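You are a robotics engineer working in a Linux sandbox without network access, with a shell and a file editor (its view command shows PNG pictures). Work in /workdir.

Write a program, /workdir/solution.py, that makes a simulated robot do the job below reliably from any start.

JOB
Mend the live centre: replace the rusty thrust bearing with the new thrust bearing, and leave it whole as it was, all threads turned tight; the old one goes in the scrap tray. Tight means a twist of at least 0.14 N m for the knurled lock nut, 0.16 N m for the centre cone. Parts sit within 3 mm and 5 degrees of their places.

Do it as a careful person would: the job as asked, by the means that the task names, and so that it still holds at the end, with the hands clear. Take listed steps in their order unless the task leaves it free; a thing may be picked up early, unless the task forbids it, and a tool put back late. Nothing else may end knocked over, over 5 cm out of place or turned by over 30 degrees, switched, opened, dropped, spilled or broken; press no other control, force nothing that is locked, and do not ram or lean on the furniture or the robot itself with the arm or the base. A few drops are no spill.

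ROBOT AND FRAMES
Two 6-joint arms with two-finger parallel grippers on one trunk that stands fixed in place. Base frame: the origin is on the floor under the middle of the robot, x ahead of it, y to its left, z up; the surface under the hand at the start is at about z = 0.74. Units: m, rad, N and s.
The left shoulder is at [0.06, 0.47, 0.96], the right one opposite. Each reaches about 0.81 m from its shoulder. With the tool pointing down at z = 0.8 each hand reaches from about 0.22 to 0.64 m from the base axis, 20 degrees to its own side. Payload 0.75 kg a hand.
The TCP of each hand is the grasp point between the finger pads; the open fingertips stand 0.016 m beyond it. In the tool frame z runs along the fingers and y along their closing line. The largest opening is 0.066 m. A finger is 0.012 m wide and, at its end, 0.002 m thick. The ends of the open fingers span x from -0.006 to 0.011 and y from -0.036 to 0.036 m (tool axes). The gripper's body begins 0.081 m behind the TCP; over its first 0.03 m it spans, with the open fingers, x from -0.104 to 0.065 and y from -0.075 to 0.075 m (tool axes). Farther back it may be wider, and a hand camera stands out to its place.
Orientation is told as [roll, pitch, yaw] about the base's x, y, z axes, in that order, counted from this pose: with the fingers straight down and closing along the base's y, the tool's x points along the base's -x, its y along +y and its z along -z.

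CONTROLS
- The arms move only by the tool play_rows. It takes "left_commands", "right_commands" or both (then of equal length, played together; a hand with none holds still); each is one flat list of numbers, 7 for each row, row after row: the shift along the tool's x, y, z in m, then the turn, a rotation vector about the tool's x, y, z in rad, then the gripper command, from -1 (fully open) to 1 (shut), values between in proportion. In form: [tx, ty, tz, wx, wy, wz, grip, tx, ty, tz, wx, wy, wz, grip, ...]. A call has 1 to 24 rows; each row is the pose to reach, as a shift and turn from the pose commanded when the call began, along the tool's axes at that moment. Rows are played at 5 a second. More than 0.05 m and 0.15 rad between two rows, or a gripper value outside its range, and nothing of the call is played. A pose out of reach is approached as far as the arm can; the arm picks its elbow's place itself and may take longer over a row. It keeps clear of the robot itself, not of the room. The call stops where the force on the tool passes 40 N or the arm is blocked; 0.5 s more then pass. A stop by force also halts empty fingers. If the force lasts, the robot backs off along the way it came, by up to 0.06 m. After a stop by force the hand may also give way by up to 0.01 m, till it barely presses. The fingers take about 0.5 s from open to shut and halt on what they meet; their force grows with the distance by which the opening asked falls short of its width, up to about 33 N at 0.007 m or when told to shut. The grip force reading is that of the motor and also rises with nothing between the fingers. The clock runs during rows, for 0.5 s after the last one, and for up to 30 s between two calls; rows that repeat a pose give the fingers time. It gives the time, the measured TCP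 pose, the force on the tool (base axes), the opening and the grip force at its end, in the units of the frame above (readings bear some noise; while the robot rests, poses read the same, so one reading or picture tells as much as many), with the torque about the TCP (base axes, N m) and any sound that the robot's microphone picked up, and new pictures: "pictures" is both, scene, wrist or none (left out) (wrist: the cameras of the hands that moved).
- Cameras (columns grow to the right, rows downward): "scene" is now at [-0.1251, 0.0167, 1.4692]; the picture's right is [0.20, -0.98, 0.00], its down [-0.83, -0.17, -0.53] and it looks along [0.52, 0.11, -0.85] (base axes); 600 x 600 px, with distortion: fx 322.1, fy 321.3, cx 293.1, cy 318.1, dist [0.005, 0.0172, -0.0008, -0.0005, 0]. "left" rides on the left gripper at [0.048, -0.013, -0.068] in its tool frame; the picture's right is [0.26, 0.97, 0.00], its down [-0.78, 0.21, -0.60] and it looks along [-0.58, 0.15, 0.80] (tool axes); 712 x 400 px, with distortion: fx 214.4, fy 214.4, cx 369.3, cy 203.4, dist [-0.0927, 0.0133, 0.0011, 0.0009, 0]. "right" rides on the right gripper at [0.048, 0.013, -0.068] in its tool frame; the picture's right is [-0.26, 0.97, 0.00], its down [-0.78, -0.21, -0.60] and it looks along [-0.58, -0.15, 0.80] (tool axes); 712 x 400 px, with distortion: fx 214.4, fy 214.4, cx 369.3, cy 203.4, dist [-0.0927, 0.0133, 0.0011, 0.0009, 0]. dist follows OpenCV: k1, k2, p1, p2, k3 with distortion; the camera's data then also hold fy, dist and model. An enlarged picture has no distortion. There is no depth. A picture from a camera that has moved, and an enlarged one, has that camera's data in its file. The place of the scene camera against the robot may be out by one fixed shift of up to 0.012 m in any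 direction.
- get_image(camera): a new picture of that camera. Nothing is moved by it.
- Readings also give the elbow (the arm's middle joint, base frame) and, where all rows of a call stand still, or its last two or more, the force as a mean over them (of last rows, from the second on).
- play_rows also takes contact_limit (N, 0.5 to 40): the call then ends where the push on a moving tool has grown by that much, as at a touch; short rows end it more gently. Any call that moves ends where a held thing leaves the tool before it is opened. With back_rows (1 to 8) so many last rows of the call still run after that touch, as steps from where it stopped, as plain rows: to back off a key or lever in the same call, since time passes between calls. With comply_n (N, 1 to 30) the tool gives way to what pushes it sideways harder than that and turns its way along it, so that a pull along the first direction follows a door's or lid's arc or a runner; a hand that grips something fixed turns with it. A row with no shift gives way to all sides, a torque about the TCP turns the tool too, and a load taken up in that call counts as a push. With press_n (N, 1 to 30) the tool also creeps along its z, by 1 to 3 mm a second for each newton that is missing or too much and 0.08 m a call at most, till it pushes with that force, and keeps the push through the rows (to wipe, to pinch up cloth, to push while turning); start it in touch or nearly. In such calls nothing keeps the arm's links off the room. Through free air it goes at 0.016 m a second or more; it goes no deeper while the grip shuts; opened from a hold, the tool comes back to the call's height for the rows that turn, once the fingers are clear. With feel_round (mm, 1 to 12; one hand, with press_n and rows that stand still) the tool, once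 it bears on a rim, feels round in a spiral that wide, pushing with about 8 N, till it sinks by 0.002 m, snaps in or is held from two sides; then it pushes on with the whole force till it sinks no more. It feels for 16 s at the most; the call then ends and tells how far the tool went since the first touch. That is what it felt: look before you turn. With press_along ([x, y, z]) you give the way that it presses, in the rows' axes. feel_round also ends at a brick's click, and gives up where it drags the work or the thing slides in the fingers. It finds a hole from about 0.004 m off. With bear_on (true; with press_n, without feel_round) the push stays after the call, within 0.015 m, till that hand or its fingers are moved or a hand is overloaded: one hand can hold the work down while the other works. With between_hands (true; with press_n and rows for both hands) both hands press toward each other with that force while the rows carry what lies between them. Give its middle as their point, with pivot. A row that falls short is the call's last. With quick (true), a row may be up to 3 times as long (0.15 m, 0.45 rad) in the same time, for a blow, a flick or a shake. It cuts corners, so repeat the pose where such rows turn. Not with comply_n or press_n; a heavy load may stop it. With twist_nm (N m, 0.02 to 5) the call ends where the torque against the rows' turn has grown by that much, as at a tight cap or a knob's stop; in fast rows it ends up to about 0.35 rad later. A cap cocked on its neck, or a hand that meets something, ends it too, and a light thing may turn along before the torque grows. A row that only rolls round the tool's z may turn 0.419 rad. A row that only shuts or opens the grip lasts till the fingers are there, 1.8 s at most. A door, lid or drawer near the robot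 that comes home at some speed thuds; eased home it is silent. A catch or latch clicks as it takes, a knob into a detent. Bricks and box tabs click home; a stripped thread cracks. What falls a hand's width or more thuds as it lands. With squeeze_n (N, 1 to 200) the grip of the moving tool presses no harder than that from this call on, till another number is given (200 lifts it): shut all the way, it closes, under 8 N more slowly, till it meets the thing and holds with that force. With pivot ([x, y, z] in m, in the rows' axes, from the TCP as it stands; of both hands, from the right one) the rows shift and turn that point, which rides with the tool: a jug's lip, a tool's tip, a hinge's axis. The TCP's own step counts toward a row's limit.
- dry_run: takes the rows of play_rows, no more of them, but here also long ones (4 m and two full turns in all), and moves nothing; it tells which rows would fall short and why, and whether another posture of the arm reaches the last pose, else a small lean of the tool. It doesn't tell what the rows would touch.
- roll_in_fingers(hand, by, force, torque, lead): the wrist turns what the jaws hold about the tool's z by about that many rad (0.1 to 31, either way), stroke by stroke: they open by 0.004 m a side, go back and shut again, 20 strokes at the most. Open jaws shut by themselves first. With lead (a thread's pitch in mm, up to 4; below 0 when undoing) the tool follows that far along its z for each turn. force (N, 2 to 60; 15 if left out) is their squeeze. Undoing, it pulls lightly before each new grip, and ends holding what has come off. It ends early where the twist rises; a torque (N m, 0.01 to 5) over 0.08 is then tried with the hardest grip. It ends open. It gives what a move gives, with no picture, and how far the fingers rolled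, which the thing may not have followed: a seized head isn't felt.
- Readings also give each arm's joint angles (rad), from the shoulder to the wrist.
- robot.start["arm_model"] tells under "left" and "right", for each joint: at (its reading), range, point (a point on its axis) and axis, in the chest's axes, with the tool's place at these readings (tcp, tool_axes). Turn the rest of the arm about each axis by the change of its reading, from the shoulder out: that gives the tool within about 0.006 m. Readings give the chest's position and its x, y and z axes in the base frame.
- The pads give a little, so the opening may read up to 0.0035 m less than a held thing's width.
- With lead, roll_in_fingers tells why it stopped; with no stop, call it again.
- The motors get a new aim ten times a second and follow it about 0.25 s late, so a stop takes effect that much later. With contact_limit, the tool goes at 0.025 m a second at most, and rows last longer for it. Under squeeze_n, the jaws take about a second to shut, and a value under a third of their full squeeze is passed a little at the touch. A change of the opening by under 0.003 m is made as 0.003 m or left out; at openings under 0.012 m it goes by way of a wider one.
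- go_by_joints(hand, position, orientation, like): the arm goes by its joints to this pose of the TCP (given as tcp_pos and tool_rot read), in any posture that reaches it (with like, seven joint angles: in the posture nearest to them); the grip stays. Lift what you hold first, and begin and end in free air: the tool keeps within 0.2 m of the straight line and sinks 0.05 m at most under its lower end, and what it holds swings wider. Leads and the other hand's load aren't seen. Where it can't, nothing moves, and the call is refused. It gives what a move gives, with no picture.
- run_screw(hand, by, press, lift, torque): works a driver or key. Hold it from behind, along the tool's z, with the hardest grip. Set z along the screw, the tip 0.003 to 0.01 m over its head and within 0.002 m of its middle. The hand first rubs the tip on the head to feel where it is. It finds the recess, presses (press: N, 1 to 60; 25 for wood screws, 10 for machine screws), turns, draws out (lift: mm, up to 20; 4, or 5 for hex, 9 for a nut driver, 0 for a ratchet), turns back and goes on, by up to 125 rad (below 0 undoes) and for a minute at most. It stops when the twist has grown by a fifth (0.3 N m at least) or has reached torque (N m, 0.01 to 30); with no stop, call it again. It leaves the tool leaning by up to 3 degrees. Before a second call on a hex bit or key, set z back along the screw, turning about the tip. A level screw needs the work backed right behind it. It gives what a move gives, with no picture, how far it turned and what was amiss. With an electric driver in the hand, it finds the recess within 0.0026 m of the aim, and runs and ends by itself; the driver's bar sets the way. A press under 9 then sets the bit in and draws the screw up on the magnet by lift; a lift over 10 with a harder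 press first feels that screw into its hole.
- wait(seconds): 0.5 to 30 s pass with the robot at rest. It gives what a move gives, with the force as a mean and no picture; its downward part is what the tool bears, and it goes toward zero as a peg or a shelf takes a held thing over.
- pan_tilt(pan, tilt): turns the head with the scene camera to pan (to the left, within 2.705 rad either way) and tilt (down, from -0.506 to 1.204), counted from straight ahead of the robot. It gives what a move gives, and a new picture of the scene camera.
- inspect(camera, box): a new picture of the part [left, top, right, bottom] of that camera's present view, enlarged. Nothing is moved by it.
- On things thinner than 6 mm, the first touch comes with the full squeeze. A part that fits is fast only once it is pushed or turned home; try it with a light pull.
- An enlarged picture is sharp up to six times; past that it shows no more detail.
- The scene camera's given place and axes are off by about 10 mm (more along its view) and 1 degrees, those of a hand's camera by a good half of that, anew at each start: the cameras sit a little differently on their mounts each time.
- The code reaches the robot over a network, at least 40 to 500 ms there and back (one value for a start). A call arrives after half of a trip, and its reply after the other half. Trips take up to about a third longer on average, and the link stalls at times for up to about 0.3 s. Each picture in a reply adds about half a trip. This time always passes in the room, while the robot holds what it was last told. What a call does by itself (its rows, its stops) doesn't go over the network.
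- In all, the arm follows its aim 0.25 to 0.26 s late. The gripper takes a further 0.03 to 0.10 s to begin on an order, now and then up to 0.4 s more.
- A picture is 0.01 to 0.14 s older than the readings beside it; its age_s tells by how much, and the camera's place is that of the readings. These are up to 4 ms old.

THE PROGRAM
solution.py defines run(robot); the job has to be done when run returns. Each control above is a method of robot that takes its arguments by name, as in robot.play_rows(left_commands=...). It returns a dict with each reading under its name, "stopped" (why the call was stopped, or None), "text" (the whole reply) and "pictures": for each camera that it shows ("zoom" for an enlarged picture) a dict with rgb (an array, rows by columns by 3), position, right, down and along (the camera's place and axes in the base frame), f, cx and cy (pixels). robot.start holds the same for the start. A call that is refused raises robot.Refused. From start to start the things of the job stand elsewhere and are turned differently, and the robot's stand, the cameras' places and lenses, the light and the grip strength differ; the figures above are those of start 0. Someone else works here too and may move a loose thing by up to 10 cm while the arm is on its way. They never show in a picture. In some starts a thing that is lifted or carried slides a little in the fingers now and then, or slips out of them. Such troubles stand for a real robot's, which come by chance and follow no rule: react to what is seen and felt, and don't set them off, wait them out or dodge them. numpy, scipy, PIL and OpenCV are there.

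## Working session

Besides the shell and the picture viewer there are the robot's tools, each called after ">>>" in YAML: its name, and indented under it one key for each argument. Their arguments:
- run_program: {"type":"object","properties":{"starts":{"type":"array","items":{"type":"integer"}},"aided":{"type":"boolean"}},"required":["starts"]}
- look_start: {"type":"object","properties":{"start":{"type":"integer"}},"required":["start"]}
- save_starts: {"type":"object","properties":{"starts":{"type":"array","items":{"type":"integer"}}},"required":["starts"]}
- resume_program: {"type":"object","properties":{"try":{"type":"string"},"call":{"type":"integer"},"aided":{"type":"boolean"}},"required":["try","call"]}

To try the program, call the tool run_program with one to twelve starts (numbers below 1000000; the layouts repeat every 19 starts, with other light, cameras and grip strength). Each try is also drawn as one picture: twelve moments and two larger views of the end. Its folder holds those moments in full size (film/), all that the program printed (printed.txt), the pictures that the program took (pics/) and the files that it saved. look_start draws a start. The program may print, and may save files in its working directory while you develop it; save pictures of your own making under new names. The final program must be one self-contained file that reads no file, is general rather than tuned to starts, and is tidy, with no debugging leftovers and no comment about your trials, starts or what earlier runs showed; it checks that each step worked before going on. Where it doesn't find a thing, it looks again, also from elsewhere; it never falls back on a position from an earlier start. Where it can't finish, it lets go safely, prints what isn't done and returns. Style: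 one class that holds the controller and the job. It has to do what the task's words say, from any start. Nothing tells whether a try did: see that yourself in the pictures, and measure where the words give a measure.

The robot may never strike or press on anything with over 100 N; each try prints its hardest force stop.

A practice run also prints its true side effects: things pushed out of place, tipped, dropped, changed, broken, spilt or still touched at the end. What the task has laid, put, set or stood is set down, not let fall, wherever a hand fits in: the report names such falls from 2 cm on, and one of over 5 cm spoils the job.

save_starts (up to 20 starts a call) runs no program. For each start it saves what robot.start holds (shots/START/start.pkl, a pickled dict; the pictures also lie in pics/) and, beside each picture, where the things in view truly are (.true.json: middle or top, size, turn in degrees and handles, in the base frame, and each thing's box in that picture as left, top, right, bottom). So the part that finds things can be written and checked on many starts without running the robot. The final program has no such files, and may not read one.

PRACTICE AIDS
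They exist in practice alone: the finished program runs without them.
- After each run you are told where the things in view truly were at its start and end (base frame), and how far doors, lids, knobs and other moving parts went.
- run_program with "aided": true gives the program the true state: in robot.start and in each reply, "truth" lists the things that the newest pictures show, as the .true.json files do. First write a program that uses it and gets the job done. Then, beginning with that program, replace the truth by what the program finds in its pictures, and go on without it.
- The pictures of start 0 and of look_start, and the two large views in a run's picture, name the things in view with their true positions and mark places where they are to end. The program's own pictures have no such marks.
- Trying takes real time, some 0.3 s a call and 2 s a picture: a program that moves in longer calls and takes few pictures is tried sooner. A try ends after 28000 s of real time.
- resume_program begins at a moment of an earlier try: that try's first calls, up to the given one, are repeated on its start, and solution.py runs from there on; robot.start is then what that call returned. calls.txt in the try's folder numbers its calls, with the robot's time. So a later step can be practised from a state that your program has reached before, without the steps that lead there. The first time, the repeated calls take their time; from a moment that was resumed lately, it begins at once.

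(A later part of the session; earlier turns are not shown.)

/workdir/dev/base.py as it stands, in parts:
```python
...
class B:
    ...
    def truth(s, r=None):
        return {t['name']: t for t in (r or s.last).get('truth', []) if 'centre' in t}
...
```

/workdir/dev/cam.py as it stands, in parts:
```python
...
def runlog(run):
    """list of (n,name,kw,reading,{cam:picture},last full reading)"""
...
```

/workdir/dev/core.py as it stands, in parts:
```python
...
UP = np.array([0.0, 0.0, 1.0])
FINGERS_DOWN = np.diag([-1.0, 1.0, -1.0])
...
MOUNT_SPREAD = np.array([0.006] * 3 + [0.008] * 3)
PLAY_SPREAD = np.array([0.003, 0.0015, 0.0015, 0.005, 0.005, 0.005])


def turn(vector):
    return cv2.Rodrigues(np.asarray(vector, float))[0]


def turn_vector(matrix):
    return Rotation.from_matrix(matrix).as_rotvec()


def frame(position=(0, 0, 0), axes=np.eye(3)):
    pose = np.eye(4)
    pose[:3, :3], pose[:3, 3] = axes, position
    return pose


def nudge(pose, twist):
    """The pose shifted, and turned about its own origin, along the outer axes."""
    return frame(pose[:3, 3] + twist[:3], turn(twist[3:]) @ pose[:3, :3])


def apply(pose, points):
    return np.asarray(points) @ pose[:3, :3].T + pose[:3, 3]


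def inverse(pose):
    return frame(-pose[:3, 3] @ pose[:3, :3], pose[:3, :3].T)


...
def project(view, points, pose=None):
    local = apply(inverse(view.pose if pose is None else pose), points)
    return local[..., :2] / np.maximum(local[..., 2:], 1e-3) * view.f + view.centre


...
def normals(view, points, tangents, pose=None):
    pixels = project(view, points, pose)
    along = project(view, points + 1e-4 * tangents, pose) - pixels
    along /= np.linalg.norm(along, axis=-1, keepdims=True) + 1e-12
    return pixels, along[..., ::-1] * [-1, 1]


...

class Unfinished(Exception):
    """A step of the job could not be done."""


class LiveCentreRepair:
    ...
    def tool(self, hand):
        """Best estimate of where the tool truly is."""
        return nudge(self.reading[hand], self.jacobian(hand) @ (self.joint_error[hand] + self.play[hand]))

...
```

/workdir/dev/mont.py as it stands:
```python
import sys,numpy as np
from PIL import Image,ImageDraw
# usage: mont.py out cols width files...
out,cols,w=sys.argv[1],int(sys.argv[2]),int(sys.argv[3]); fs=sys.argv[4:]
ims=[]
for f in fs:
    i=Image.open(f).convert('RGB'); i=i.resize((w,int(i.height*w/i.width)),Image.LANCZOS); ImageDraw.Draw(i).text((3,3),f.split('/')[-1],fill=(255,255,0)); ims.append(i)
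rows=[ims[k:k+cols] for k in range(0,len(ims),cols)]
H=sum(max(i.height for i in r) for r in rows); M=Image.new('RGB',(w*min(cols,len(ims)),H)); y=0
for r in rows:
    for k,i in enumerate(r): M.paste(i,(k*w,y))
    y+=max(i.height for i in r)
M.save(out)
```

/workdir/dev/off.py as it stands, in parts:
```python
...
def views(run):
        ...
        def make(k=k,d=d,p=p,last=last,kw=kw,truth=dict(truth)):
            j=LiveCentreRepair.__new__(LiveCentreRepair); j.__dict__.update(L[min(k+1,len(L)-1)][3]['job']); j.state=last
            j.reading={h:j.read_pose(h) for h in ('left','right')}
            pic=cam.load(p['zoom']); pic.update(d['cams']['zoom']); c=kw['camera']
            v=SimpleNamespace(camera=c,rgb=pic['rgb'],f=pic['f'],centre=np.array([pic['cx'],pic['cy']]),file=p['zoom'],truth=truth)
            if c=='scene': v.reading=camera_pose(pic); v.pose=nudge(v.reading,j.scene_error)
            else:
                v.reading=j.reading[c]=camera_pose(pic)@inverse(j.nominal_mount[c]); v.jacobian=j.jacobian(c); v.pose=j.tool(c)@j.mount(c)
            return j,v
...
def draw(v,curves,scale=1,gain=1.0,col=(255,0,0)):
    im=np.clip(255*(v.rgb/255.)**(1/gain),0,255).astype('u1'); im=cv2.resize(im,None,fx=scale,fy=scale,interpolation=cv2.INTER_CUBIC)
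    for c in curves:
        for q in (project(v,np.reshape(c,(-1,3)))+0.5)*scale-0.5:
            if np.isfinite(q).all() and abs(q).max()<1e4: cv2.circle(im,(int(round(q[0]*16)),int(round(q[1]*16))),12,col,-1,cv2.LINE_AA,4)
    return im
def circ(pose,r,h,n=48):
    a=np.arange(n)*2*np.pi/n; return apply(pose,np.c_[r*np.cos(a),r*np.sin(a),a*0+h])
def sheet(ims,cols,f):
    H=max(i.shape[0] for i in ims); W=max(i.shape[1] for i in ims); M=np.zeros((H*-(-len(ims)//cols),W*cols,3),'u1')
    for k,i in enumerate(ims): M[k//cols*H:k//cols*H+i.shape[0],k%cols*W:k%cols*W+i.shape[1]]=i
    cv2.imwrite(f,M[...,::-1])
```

>>> run_program:
  starts: [10,11,12,13,14,15,16,17,18]
  aided: true

```text
start 10: the program ran to its end; ended at 7 s after 8 calls; force stops 0; side effects: none; picture: runs/013_start10/film.png
truly, at the start (base frame, m): thrust bearing middle [0.597, -0.028, 0.747], turned -42.0 degrees; centre cone middle [0.48, 0.08, 0.865], turned -90.0 degrees; scrap tray top [0.448, -0.077, 0.744], turned -58.0 degrees; scrap tray middle [0.448, -0.077, 0.755], turned -58.0 degrees
truly, at the end (base frame, m): thrust bearing middle [0.597, -0.028, 0.747], turned -42.0 degrees; centre cone middle [0.48, 0.08, 0.865], turned -90.0 degrees; scrap tray top [0.448, -0.077, 0.744], turned -58.0 degrees; green parts tray middle [0.48, 0.305, 0.746], turned -90.0 degrees
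8  t 6.7 [0.301  0.5005 1.0686] [ 0.4  0.1 -0.1] F [3.9, 0.2, 0.2] Tz 0.01 w 0.066 0.0

start 11: the program ran to its end; ended at 12 s after 8 calls; force stops 0; side effects: none; picture: runs/013_start11/film.png
truly, at the start (base frame, m): thrust bearing middle [0.483, 0.02, 0.747], turned -93.0 degrees; centre cone middle [0.48, 0.18, 0.865], turned -90.0 degrees; scrap tray top [0.56, -0.09, 0.744], turned -90.0 degrees; green parts tray middle [0.48, 0.405, 0.746], turned -90.0 degrees; scrap tray middle [0.56, -0.09, 0.755], turned -90.0 degrees
truly, at the end (base frame, m): thrust bearing middle [0.483, 0.02, 0.747], turned -93.0 degrees; centre cone middle [0.48, 0.18, 0.865], turned -90.0 degrees; scrap tray top [0.56, -0.09, 0.744], turned -90.0 degrees; green parts tray middle [0.48, 0.405, 0.746], turned -90.0 degrees
8  t 8.4 [0.3008 0.4995 1.0686] [-0.8  0.1 -0.1] F [3.1, -0.1, 1.5] Tz -0.01 w 0.066 0.0

start 12: the program ran to its end; ended at 10 s after 8 calls; force stops 0; side effects: none; picture: runs/013_start12/film.png
truly, at the start (base frame, m): thrust bearing middle [0.356, 0.005, 0.747], turned -160.0 degrees; centre cone middle [0.38, 0.18, 0.865], turned -90.0 degrees; scrap tray top [0.46, -0.09, 0.744], turned -90.0 degrees; scrap tray middle [0.46, -0.09, 0.755], turned -90.0 degrees; green parts tray middle [0.38, 0.405, 0.746], turned -90.0 degrees
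truly, at the end (base frame, m): thrust bearing middle [0.356, 0.005, 0.747], turned -160.0 degrees; centre cone middle [0.38, 0.18, 0.865], turned -90.0 degrees; scrap tray top [0.46, -0.09, 0.744], turned -90.0 degrees; green parts tray middle [0.38, 0.405, 0.746], turned -90.0 degrees
8  t 7.9 [0.3023 0.4998 1.0683] [-0.7 -0.1  0. ] F [3.3, -0.5, 0.8] Tz 0.02 w 0.0661 0.1

start 13: the program ran to its end; ended at 10 s after 8 calls; force stops 0; side effects: none; picture: runs/013_start13/film.png
truly, at the start (base frame, m): thrust bearing middle [0.337, 0.014, 0.747], turned 38.0 degrees; centre cone middle [0.33, 0.13, 0.865], turned -90.0 degrees; scrap tray top [0.41, -0.14, 0.744], turned -90.0 degrees; scrap tray middle [0.41, -0.14, 0.755], turned -90.0 degrees; leaflet middle [0.598, 0.162, 0.873], turned -94.0 degrees; green parts tray middle [0.33, 0.355, 0.746], turned -90.0 degrees
truly, at the end (base frame, m): thrust bearing middle [0.337, 0.014, 0.747], turned 38.0 degrees; centre cone middle [0.33, 0.13, 0.865], turned -90.0 degrees; scrap tray top [0.41, -0.14, 0.744], turned -90.0 degrees; green parts tray middle [0.33, 0.355, 0.746], turned -90.0 degrees; scrap tray middle [0.41, -0.14, 0.755], turned -90.0 degrees
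8  t 8.1 [0.3002 0.4996 1.0683] [-0.9  0.  -0.1] F [2.2, -0.9, 1.5] Tz 0.02 w 0.066 0.1

start 14: the program ran to its end; ended at 9 s after 8 calls; force stops 0; side effects: none; picture: runs/013_start14/film.png
truly, at the start (base frame, m): thrust bearing middle [0.335, 0.042, 0.747], turned -30.0 degrees; centre cone middle [0.33, 0.18, 0.865], turned -90.0 degrees; scrap tray top [0.41, -0.09, 0.744], turned -90.0 degrees; scrap tray middle [0.41, -0.09, 0.755], turned -90.0 degrees; leaflet middle [0.572, 0.223, 0.873], turned -89.0 degrees; green parts tray middle [0.33, 0.405, 0.746], turned -90.0 degrees
truly, at the end (base frame, m): thrust bearing middle [0.335, 0.042, 0.747], turned -30.0 degrees; centre cone middle [0.33, 0.18, 0.865], turned -90.0 degrees; scrap tray top [0.41, -0.09, 0.744], turned -90.0 degrees; green parts tray middle [0.33, 0.405, 0.746], turned -90.0 degrees
8  t 8.2 [0.2991 0.4992 1.0656] [-0.5  0.2 -0.2] F [0.4, -0.1, -0.4] Tz 0.0 w 0.066 0.1

start 15: the program ran to its end; ended at 10 s after 8 calls; force stops 0; side effects: none; picture: runs/013_start15/film.png
truly, at the start (base frame, m): thrust bearing middle [0.276, -0.078, 0.747], turned 112.0 degrees; centre cone middle [0.33, 0.18, 0.865], turned -90.0 degrees; scrap tray top [0.41, -0.09, 0.744], turned -90.0 degrees; scrap tray middle [0.41, -0.09, 0.755], turned -90.0 degrees; leaflet middle [0.627, 0.177, 0.873], turned -86.0 degrees; green parts tray middle [0.33, 0.405, 0.746], turned -90.0 degrees
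truly, at the end (base frame, m): thrust bearing middle [0.276, -0.078, 0.747], turned 112.0 degrees; centre cone middle [0.33, 0.18, 0.865], turned -90.0 degrees; scrap tray top [0.41, -0.09, 0.744], turned -90.0 degrees; green parts tray middle [0.33, 0.405, 0.746], turned -90.0 degrees
8  t 8.0 [0.3    0.4997 1.0671] [-0.7  0.2  0.1] F [0.8, -0.9, -0.5] Tz 0.04 w 0.0659 0.0

start 16: the program ran to its end; ended at 9 s after 8 calls; force stops 0; side effects: none; picture: runs/013_start16/film.png
truly, at the start (base frame, m): thrust bearing middle [0.331, 0.101, 0.747], turned 45.0 degrees; centre cone middle [0.43, 0.18, 0.865], turned -90.0 degrees; scrap tray top [0.476, 0.018, 0.744], turned 5.0 degrees; scrap tray middle [0.476, 0.018, 0.755], turned 5.0 degrees; green parts tray middle [0.43, 0.405, 0.746], turned -90.0 degrees
truly, at the end (base frame, m): thrust bearing middle [0.331, 0.101, 0.747], turned 45.0 degrees; centre cone middle [0.43, 0.18, 0.865], turned -90.0 degrees; scrap tray top [0.476, 0.018, 0.744], turned 5.0 degrees; green parts tray middle [0.43, 0.405, 0.746], turned -90.0 degrees
8  t 7.8 [0.2996 0.4985 1.0688] [-0.6  0.4  0.1] F [3.1, 0.2, 1.5] Tz 0.01 w 0.0659 0.1

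start 17: the program ran to its end; ended at 11 s after 8 calls; force stops 0; side effects: none; picture: runs/013_start17/film.png
truly, at the start (base frame, m): thrust bearing middle [0.521, 0.161, 0.747], turned 39.0 degrees; centre cone middle [0.43, 0.18, 0.865], turned -90.0 degrees; scrap tray top [0.488, 0.03, 0.744], turned 47.0 degrees; scrap tray middle [0.488, 0.03, 0.755], turned 47.0 degrees; green parts tray middle [0.43, 0.405, 0.746], turned -90.0 degrees
truly, at the end (base frame, m): thrust bearing middle [0.521, 0.161, 0.747], turned 39.0 degrees; centre cone middle [0.43, 0.18, 0.865], turned -90.0 degrees; scrap tray top [0.488, 0.03, 0.744], turned 47.0 degrees; green parts tray middle [0.43, 0.405, 0.746], turned -90.0 degrees
8  t 8.6 [0.3001 0.5    1.0694] [-0.6  0.1 -0.1] F [1.5, -0.2, -0.1] Tz 0.02 w 0.0661 0.0

start 18: the program ran to its end; ended at 9 s after 8 calls; force stops 0; side effects: none; picture: runs/013_start18/film.png
truly, at the start (base frame, m): thrust bearing middle [0.46, 0.153, 0.747], turned 50.0 degrees; centre cone middle [0.33, 0.18, 0.865], turned -90.0 degrees; scrap tray top [0.387, 0.047, 0.744], turned -91.0 degrees; scrap tray middle [0.387, 0.047, 0.755], turned -91.0 degrees; green parts tray middle [0.33, 0.405, 0.746], turned -90.0 degrees
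truly, at the end (base frame, m): thrust bearing middle [0.46, 0.153, 0.747], turned 50.0 degrees; centre cone middle [0.33, 0.18, 0.865], turned -90.0 degrees; scrap tray top [0.387, 0.047, 0.744], turned -91.0 degrees; green parts tray middle [0.33, 0.405, 0.746], turned -90.0 degrees
8  t 7.6 [0.3002 0.4996 1.0697] [-0.6  0.2  0. ] F [1.4, -0.6, 1.2] Tz 0.0 w 0.0659 0.1
```

```bash
cd /workdir; ls runs/012_start0/pics/*.png; fs=""; for s in 0 2 5 9; do fs="$fs $(ls runs/012_start$s/pics/*zoom.png | head -1)"; done; for s in 10 11 14 17; do fs="$fs $(ls runs/013_start$s/pics/*zoom.png | head -1)"; done; python3 dev/mont.py /tmp/m1.png 4 450 $fs;  fs=""; for s in 0 1 2 3 4 5 6 7 8 9; do fs="$fs $(ls runs/012_start$s/pics/*zoom.png | tail -1)"; done; for s in 10 11 12 13 14 15 16 17 18; do fs="$fs $(ls runs/013_start$s/pics/*zoom.png | tail -1)"; done; python3 dev/mont.py /tmp/m2.png 7 220 $fs
```

```text
runs/012_start0/pics/000_left.png
runs/012_start0/pics/000_right.png
runs/012_start0/pics/000_scene.png
runs/012_start0/pics/004_scene.png
runs/012_start0/pics/005_zoom.png
runs/012_start0/pics/006_zoom.png
runs/012_start0/pics/007_zoom.png
runs/012_start0/pics/008_zoom.png
runs/012_start0/pics/009_zoom.png
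```

View /tmp/m1.png

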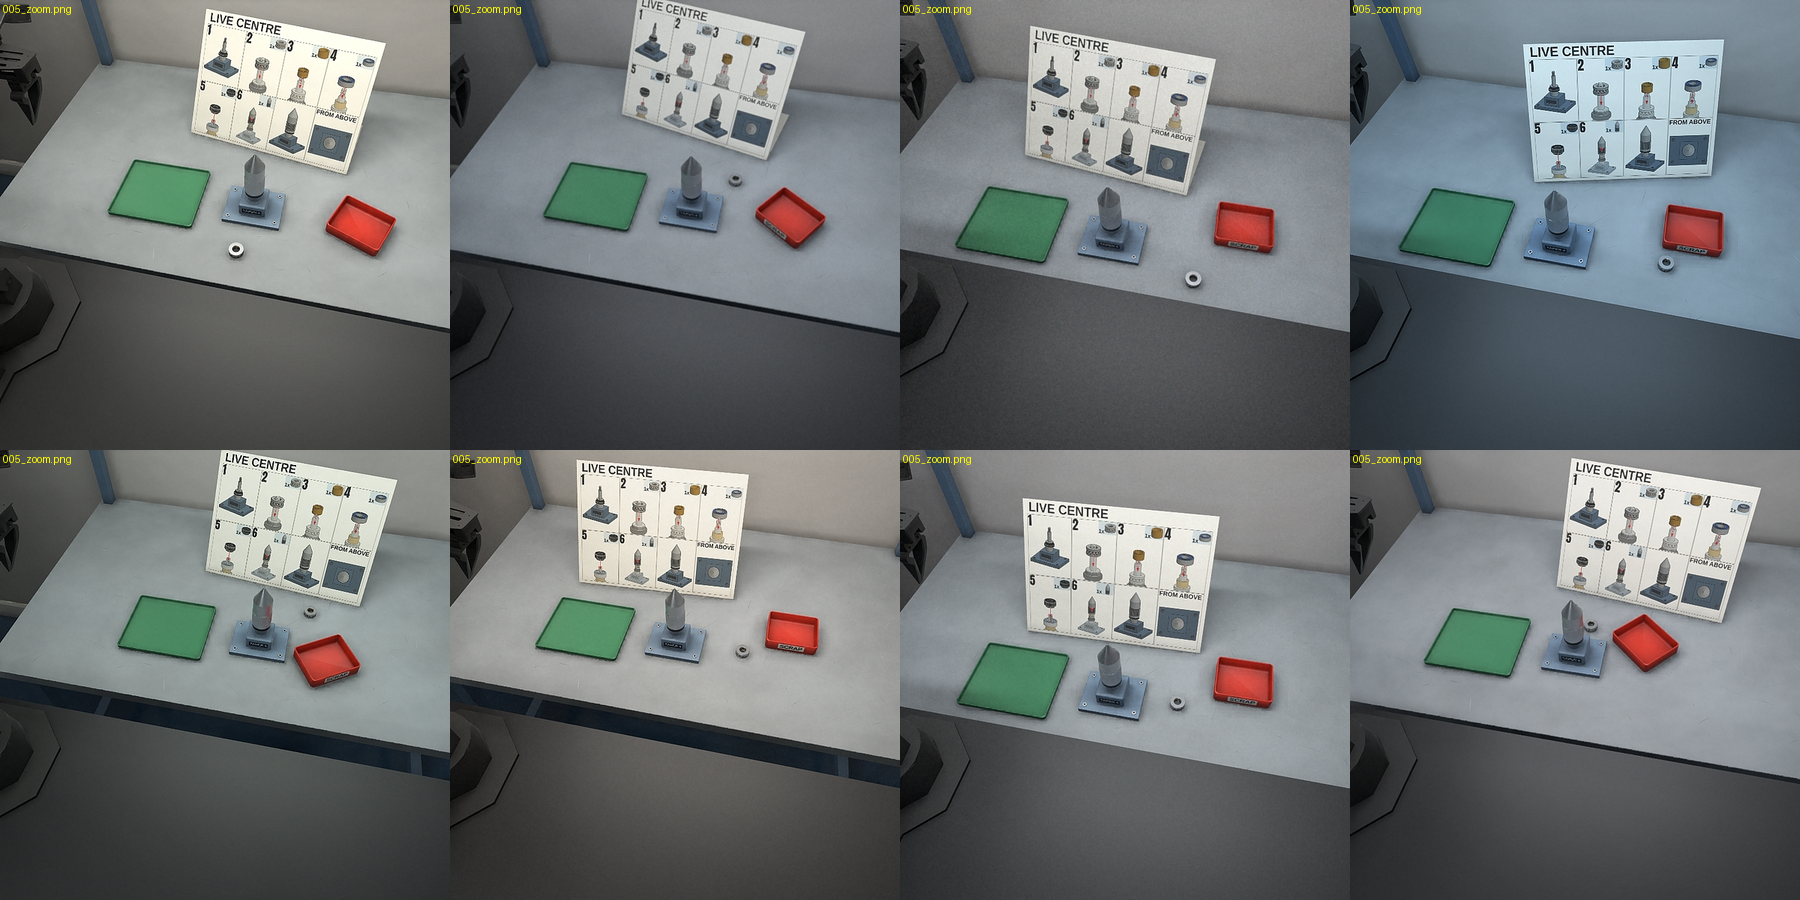

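View /tmp/m2.png

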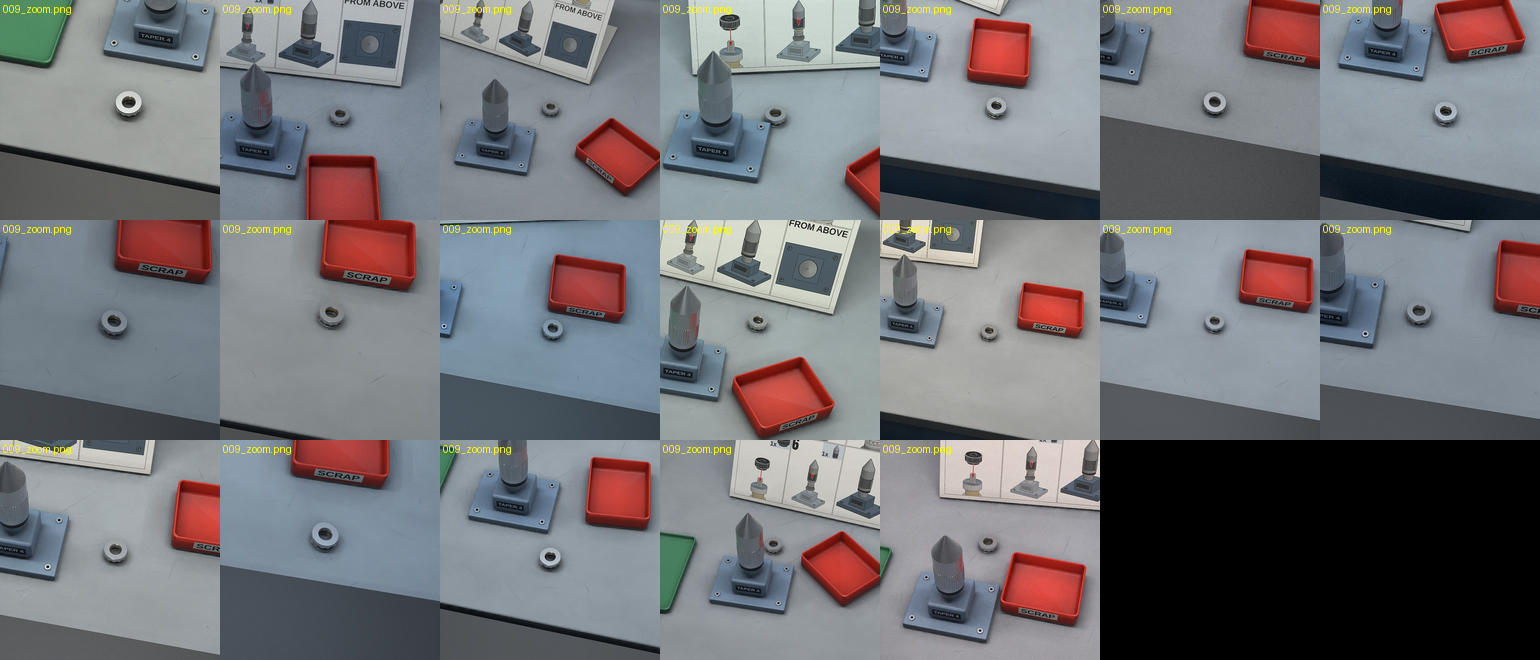

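```bash
cd /workdir; python3 - <<'E'
import sys; sys.path.insert(0,'dev')
from cam import *
L=runlog('runs/008_start0')
for n,name,kw,d,p,last in L:
    if p and 60<n<95 and kw.get('camera')=='left': print(n,list(p.values())[0].split('/')[-1],last['left_tcp_pos'],last['left_gripper_width'])
E
```

```text
73 090_zoom.png [0.4301, 0.1287, 0.8554] 0.0596
75 093_zoom.png [0.4297, 0.1286, 0.8567] 0.0596
82 101_zoom.png [0.4246, 0.1322, 0.9245] 0.0403
83 102_zoom.png [0.4246, 0.1322, 0.9245] 0.0403
86 106_zoom.png [0.4811, 0.4171, 0.8175] 0.0403
90 111_zoom.png [0.4769, 0.4165, 0.8161] 0.0605
93 114_zoom.png [0.4339, 0.1314, 0.9255] 0.0605
```

```bash
cd /workdir; cat > /tmp/a.py <<'E'
import sys; sys.path.insert(0,'/workdir/dev')
from off import *
V=views('008_start0'); ims=[]
for n in (75,82,83,90):
    j,v=V[n](); t=v.truth['centre cone']['centre']; P=frame(np.array(t)-[0,0,.052]); print(t)
    ims.append(draw(v,[circ(P,*c,n=24) for c in [(.021,0),(.021,.03),(.021,.068)]],1,1.4))
n=[k for k in V if k<80][-8:]
for k in n:
    j,v=V[k]()
    if v.camera=='scene': last=v
P=frame(np.array(last.truth['centre cone']['centre'])-[0,0,.052])
ims.append(last.rgb[100:500]); j,v=views('013_start16')[7](); ims.append(v.rgb[60:460])
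sheet(ims,2,'/tmp/m1.png')
E
python3 /tmp/a.py
```

```text
Traceback (most recent call last):
  File "/tmp/a.py", line 5, in <module>
    j,v=V[n](); t=v.truth['centre cone']['centre']; P=frame(np.array(t)-[0,0,.052]); print(t)
        ~~~~^^
  File "/workdir/dev/off.py", line 20, in make
    v.reading=j.reading[c]=camera_pose(pic)@inverse(j.nominal_mount[c]); v.jacobian=j.jacobian(c); v.pose=j.tool(c)@j.mount(c)
                                                                                    ~~~~~~~~~~^^^
  File "/workdir/dev/core.py", line 122, in jacobian
    model, angles = self.model[hand], self.state[hand + '_joint angles']
                    ^^^^^^^^^^
AttributeError: 'LiveCentreRepair' object has no attribute 'model'. Did you mean: 'move'?
```

View /tmp/m1.png

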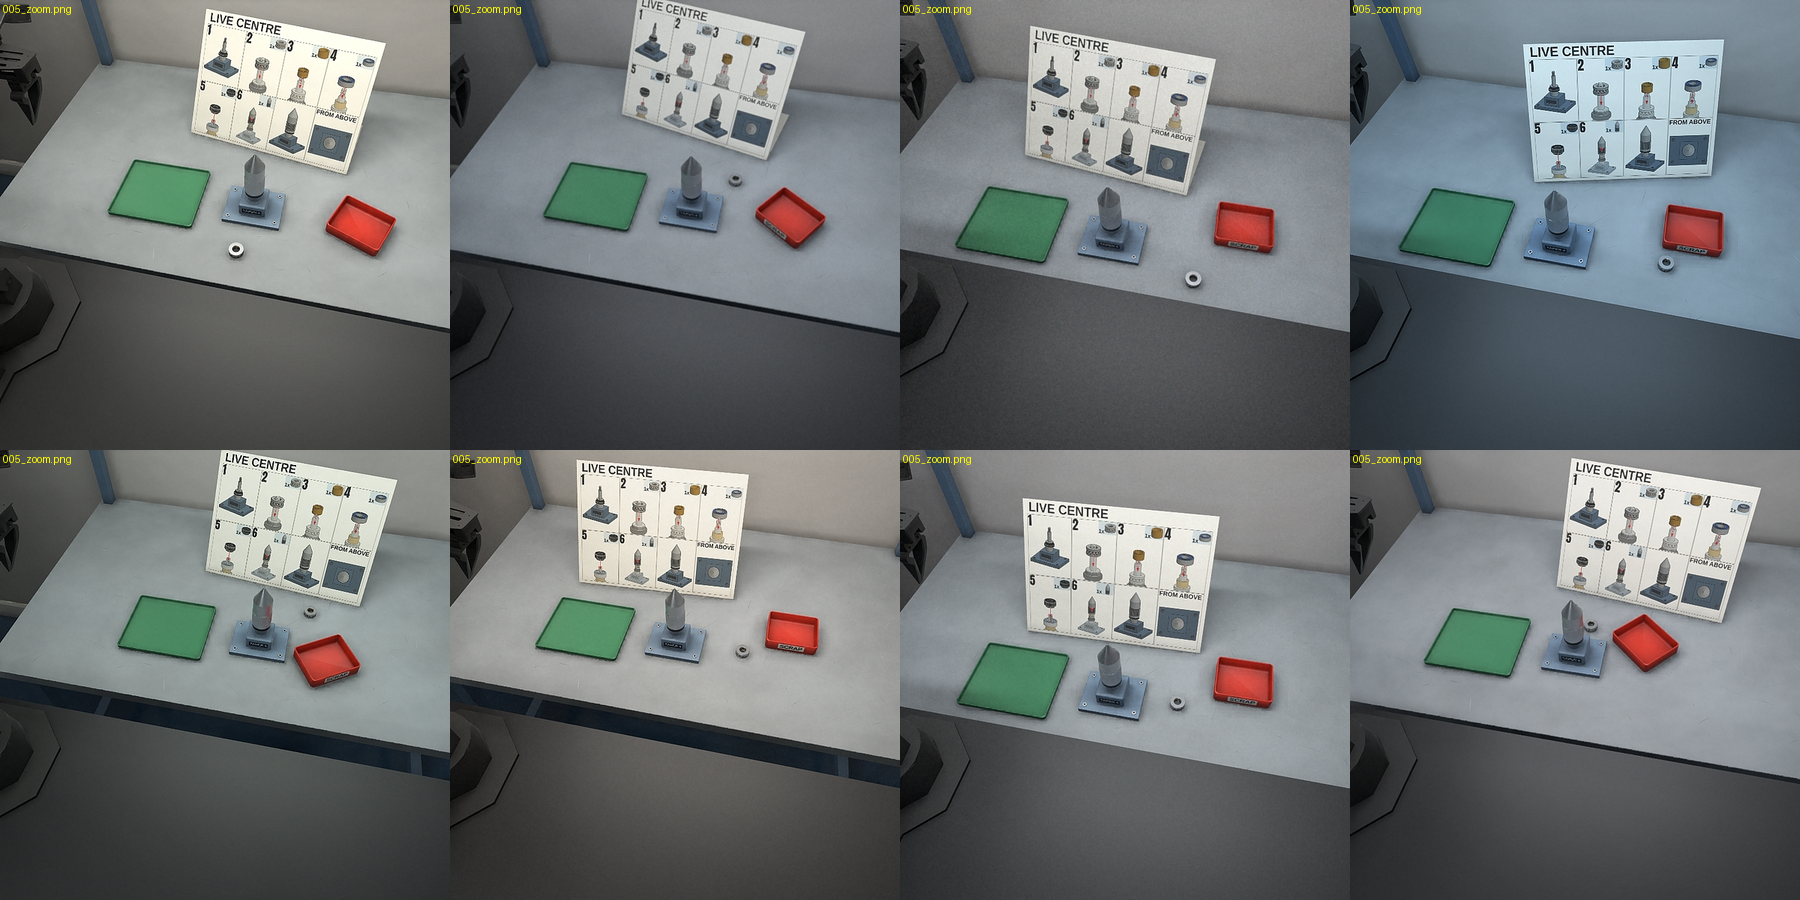

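```bash
cd /workdir; sed -i "s/; j.state=last$/; j.state=last; j.model=L[0][3].get('arm_model') or j.model/" dev/off.py; rm /tmp/m1.png; python3 /tmp/a.py
```

```text
[0.43, 0.13, 0.87]
[0.426, 0.133, 0.938]
[0.426, 0.133, 0.938]
[0.483, 0.416, 0.796]
```

View /tmp/m1.png

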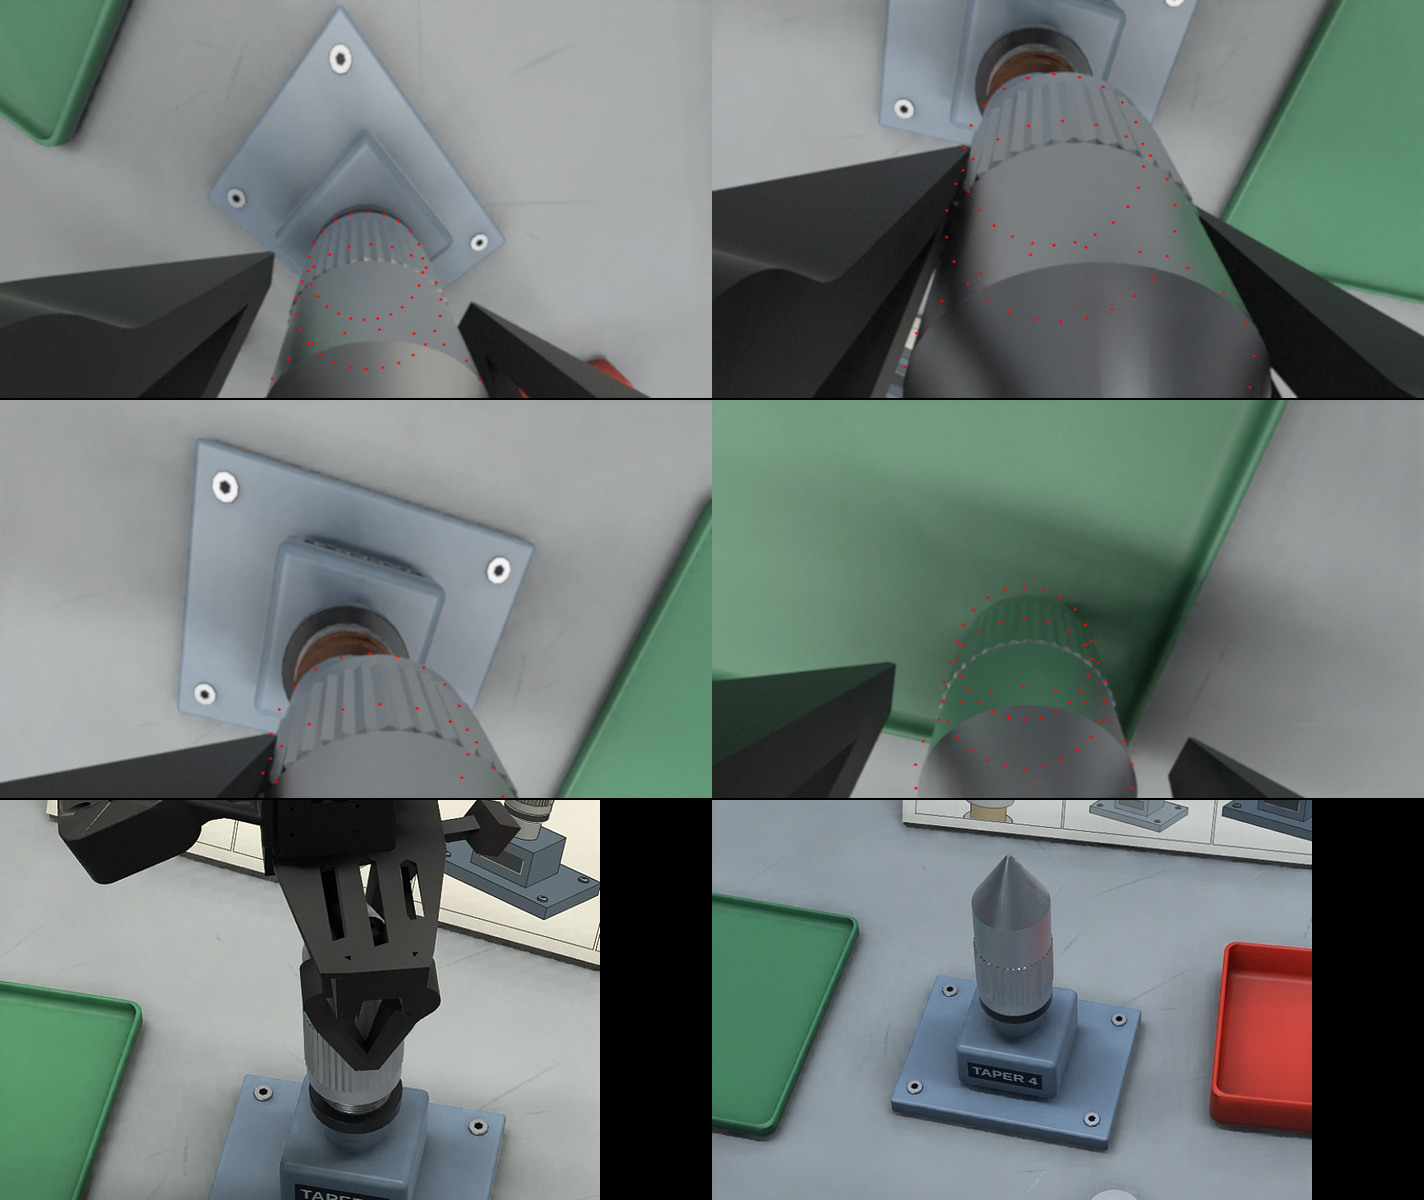

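```bash
cd /workdir; python3 - <<'E'
s=open('dev/core.py').read()
s=s.replace('''PLAY_SPREAD = np.array([0.003, 0.0015, 0.0015, 0.005, 0.005, 0.005])
''','''PLAY_SPREAD = np.array([0.003, 0.0015, 0.0015, 0.005, 0.005, 0.005])

# Turned parts. seat: height of the underside when fitted; hold: height of the grasp point over the underside;
# point: length of the conical top; warmth: range of log(red / blue); rims: radius and height of the visible edges.
Part = namedtuple('Part', 'name radius bore height point seat hold warmth rims')
THRUST_RIMS = ((0.016, 0.015), (0.0077, 0.015), (0.016, 0), (0.0077, 0))
NEW = Part('new thrust bearing', 0.016, 0.0077, 0.015, 0, 0.8235, 0.0185, (-0.45, 0.35), THRUST_RIMS)
RUSTY = Part('rusty thrust bearing', 0.016, 0.0077, 0.015, 0, 0.8235, 0.0185, (0.35, 3), THRUST_RIMS)
SPACER = Part('brass spacer', 0.0115, 0.0077, 0.014, 0, 0.8385, 0.0185, (0.3, 3),
              ((0.0113, 0.0137), (0.0077, 0.014), (0.0115, 0.0003), (0.0077, 0)))
BALL = Part('sealed ball bearing', 0.016, 0.0077, 0.011, 0, 0.8525, 0.018, (-3, -0.3),
            ((0.0158, 0.0107), (0.0139, 0.011), (0.0098, 0.011), (0.0077, 0.011), (0.016, 0.0003), (0.0077, 0)))
NUT = Part('knurled lock nut', 0.0132, 0.0055, 0.015, 0, 0.8635, 0.0185, (-0.45, 0.45),
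           ((0.0132, 0.015), (0.0055, 0.015), (0.0132, 0.003), (0.0055, 0)))
CONE = Part('centre cone', 0.0203, 0, 0.104, 0.032, 0.813, 0.04, (-0.6, 0.6),
            ((0.0208, 0.002), (0.0205, 0.038), (0.0203, 0.072)))
''')
s=s.replace('''class Unfinished''','''def part_outline(part, eye):
    """Points and directions of the edges of a part that are seen from eye, all in the part's frame."""
    facing = np.arctan2(eye[1], eye[0])
    points, tangents = [], []
    for radius, height in part.rims:
        angles = facing + np.linspace(-np.pi, np.pi, int(16 + radius * 1500), endpoint=False)
        points.append(np.c_[radius * np.cos(angles), radius * np.sin(angles), np.full_like(angles, height)])
        tangents.append(np.c_[-np.sin(angles), np.cos(angles), 0 * angles])
    heights = np.arange(0.003, part.height - part.point - 0.001, 0.004)
    for side in (-1, 1):
        angle = facing + side * np.arccos(min(part.radius / np.hypot(*eye[:2]), 1))
        points.append(np.outer(heights, UP) + part.radius * np.array([np.cos(angle), np.sin(angle), 0]))
        tangents.append(np.tile(UP, (len(heights), 1)))
    points, tangents = np.concatenate(points), np.concatenate(tangents)
    rays = (eye - points) / np.linalg.norm(eye - points, axis=1, keepdims=True)
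    path = points + rays * np.geomspace(0.001, 0.08, 30)[:, None, None]
    radius, height = np.hypot(path[..., 0], path[..., 1]), path[..., 2]
    wall = part.radius * np.minimum(1, (part.height - height) / (part.point + 1e-6))
    hidden = ((radius < wall - 0.0005) & (radius > part.bore + 0.0003) & (height > 0)).any(0)
    return points[~hidden], tangents[~hidden]


def edge_field(view, blur):
    """Products of the colour gradients, scaled so that faint and strong edges count much alike."""
    level = cv2.GaussianBlur(np.log(view.rgb.astype(np.float32) + 14), (0, 0), blur)
    down, right = (blur * slope for slope in np.gradient(level, axis=(0, 1)))
    field = np.dstack([(right * right).mean(2), (right * down).mean(2), (down * down).mean(2)])
    size = 2 * int(1.5 * blur + 1) + 1
    strongest = cv2.blur(cv2.dilate(np.sqrt(field[..., 0] + field[..., 2]), np.ones((size, size))), (size, size))
    return field / (strongest[..., None] + 0.02) ** 2


def fit_part(view, part, pose, span, finest=0.0002):
    """The pose within span (a twist) at which the part's outline best meets the picture's edges, and its score."""
    lever = np.r_[1, 1, 1, [0.6 * part.height + 0.006] * 3]
    free = np.asarray(span) > 0
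    pixel = np.linalg.norm(view.pose[:3, 3] - apply(pose, UP * part.height / 2)) / view.f
    step = max(0.001, 1.3 * pixel)
    counts = np.ceil(np.asarray(span) * lever / step).astype(int)
    while True:
        twists = np.stack(np.meshgrid(*[np.arange(-n, n + 1) for n in counts]), -1).reshape(-1, 6) * step / lever
        points, tangents = part_outline(part, apply(inverse(pose), view.pose[:3, 3]))
        points = apply(pose, points)
        x, y = normals(view, points, tangents @ pose[:3, :3].T)[1].T
        pivot = apply(pose, UP * part.height / 2)
        pixels = project(view, points + twists[:, None, :3] + np.cross(twists[:, None, 3:], points - pivot))
        field = cv2.remap(edge_field(view, max(0.55 * step / pixel, 0.9)), pixels.astype(np.float32), None, cv2.INTER_LINEAR)
        across = field[..., 0] * x * x + 2 * field[..., 1] * x * y + field[..., 2] * y * y
        along = field[..., 0] + field[..., 2] - across
        scores = (np.sqrt(np.abs(across)) - np.sqrt(np.abs(along))).mean(1)
        best = twists[scores.argmax()]
        pose = nudge(pose, np.r_[best[:3] + np.cross(best[3:], pose[:3, 3] - pivot), best[3:]])
        if step < finest:
            return pose, scores.max()
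        step, counts = step / 2, 3 * free if free.sum() < 4 else 2 * free


class Unfinished''')
open('dev/core.py','w').write(s)
E
cat > /tmp/a.py <<'E'
import sys,time; sys.path.insert(0,'/workdir/dev')
from off import *
V=views('011_start0'); V8=views('008_start0'); ims=[]
names={NUT:'knurled lock nut',BALL:'sealed ball bearing',SPACER:'brass spacer',RUSTY:'rusty thrust bearing',CONE:'centre cone'}
for W,n,part,span in ((V,200,NUT,1),(V,203,NUT,1),(V,207,NUT,1),(V,211,NUT,0),(V,235,BALL,1),(V,239,BALL,1),(V,243,BALL,0),(V,285,SPACER,1),(V,293,SPACER,0),(V8,82,CONE,1),(V8,86,CONE,1),(V8,90,CONE,0)):
    j,v=W[n](); t=np.array(v.truth[names[part]]['centre'])-[0,0,part.height/2]; t0=time.time()
    if span:
        T=j.tool('left'); v.pose=inverse(T)@v.pose; h=-(T[2,3]-t[2]); P0=frame([0,0,-h],FINGERS_DOWN); P,s=fit_part(v,part,P0,[.006,.0005,.008,0,0,0]); P2,s2=fit_part(v,part,P,[.001,.0005,.001,0,.1,0]); print(n,part.name,'hold',P[:3,3]*1e3,round(s,2),P2[:3,3]*1e3,np.degrees(turn_vector(P2[:3,:3]@FINGERS_DOWN)).round(1),round(s2,2),'truth',apply(inverse(T),t)*1e3,round(time.time()-t0,2))
    else:
        P,s=fit_part(v,part,frame(t),[.03,.03,0,0,0,0]); print(n,part.name,(P[:3,3]-t)*1e3,round(s,2),round(time.time()-t0,2))
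    pts,_=part_outline(part,apply(inverse(P),v.pose[:3,3])); c=project(v,apply(P,[0,0,part.height/2])); 
    z=1 if part is CONE else 2
    im=draw(v,[apply(P,pts)],z,1.6); im=cv2.copyMakeBorder(im,300,300,300,300,0); x,y=(c*z).astype(int)+300; ims.append(im[y-210:y+210,x-210:x+210])
sheet(ims,4,'/tmp/m1.png')
E
python3 /tmp/a.py
```

```text
200 knurled lock nut hold [ 1.875 -0.125 21.208] 0.34 [ 1.4375  0.     21.5851] [ 0.  -1.4  0. ] 0.38 truth [ 2.1361  0.1293 22.5464] 0.54
203 knurled lock nut hold [ 2.125   0.     21.8932] 0.41 [ 0.7495  0.25   23.0306] [ 0.  -2.9  0. ] 0.47 truth [ 1.4173  0.047  23.0615] 0.51
207 knurled lock nut hold [ 1.625   0.125  22.3262] 0.36 [ 0.7495  0.125  22.8387] [ 0.  -2.9  0. ] 0.42 truth [ 3.6174  0.4617 21.7666] 0.53
211 knurled lock nut [ 1.75 -0.75  0.  ] 0.4 0.28
235 sealed ball bearing hold [ 0.125   0.     15.3441] 0.56 [-0.1091  0.     15.4691] [ 0.  -1.1  0. ] 0.58 truth [ 0.0714 -0.4318 16.4704] 0.54
239 sealed ball bearing hold [ 0.375  -0.125  14.7897] 0.48 [-0.3433  0.     15.5397] [ 0.  -2.3  0. ] 0.53 truth [ 1.8756 -0.3614 16.2633] 0.57
243 sealed ball bearing [ 1.375 -0.5    0.   ] 0.56 0.36
285 brass spacer hold [ 1.875  -0.125   1.5424] 0.45 [ 1.5677 -0.125   1.6695] [ 0.  -1.5  0. ] 0.51 truth [ 1.1696 -0.51    2.8126] 0.42
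293 brass spacer [1.875 0.    0.   ] 0.52 0.26
82 centre cone hold [ 2.     -0.125  40.1607] 0.25 [-0.5904 -0.25   38.8927] [ 0.  -2.3  0. ] 0.27 truth [-2.2912 -1.9463 39.8164] 0.52
86 centre cone hold [ 1.75   -0.125  33.2197] 0.21 [-0.0447 -0.875  34.6642] [ 0.  -3.8  0. ] 0.23 truth [ 3.1535 -0.4222 39.2892] 0.5
90 centre cone [0.375 0.875 0.   ] 0.26 0.23
```

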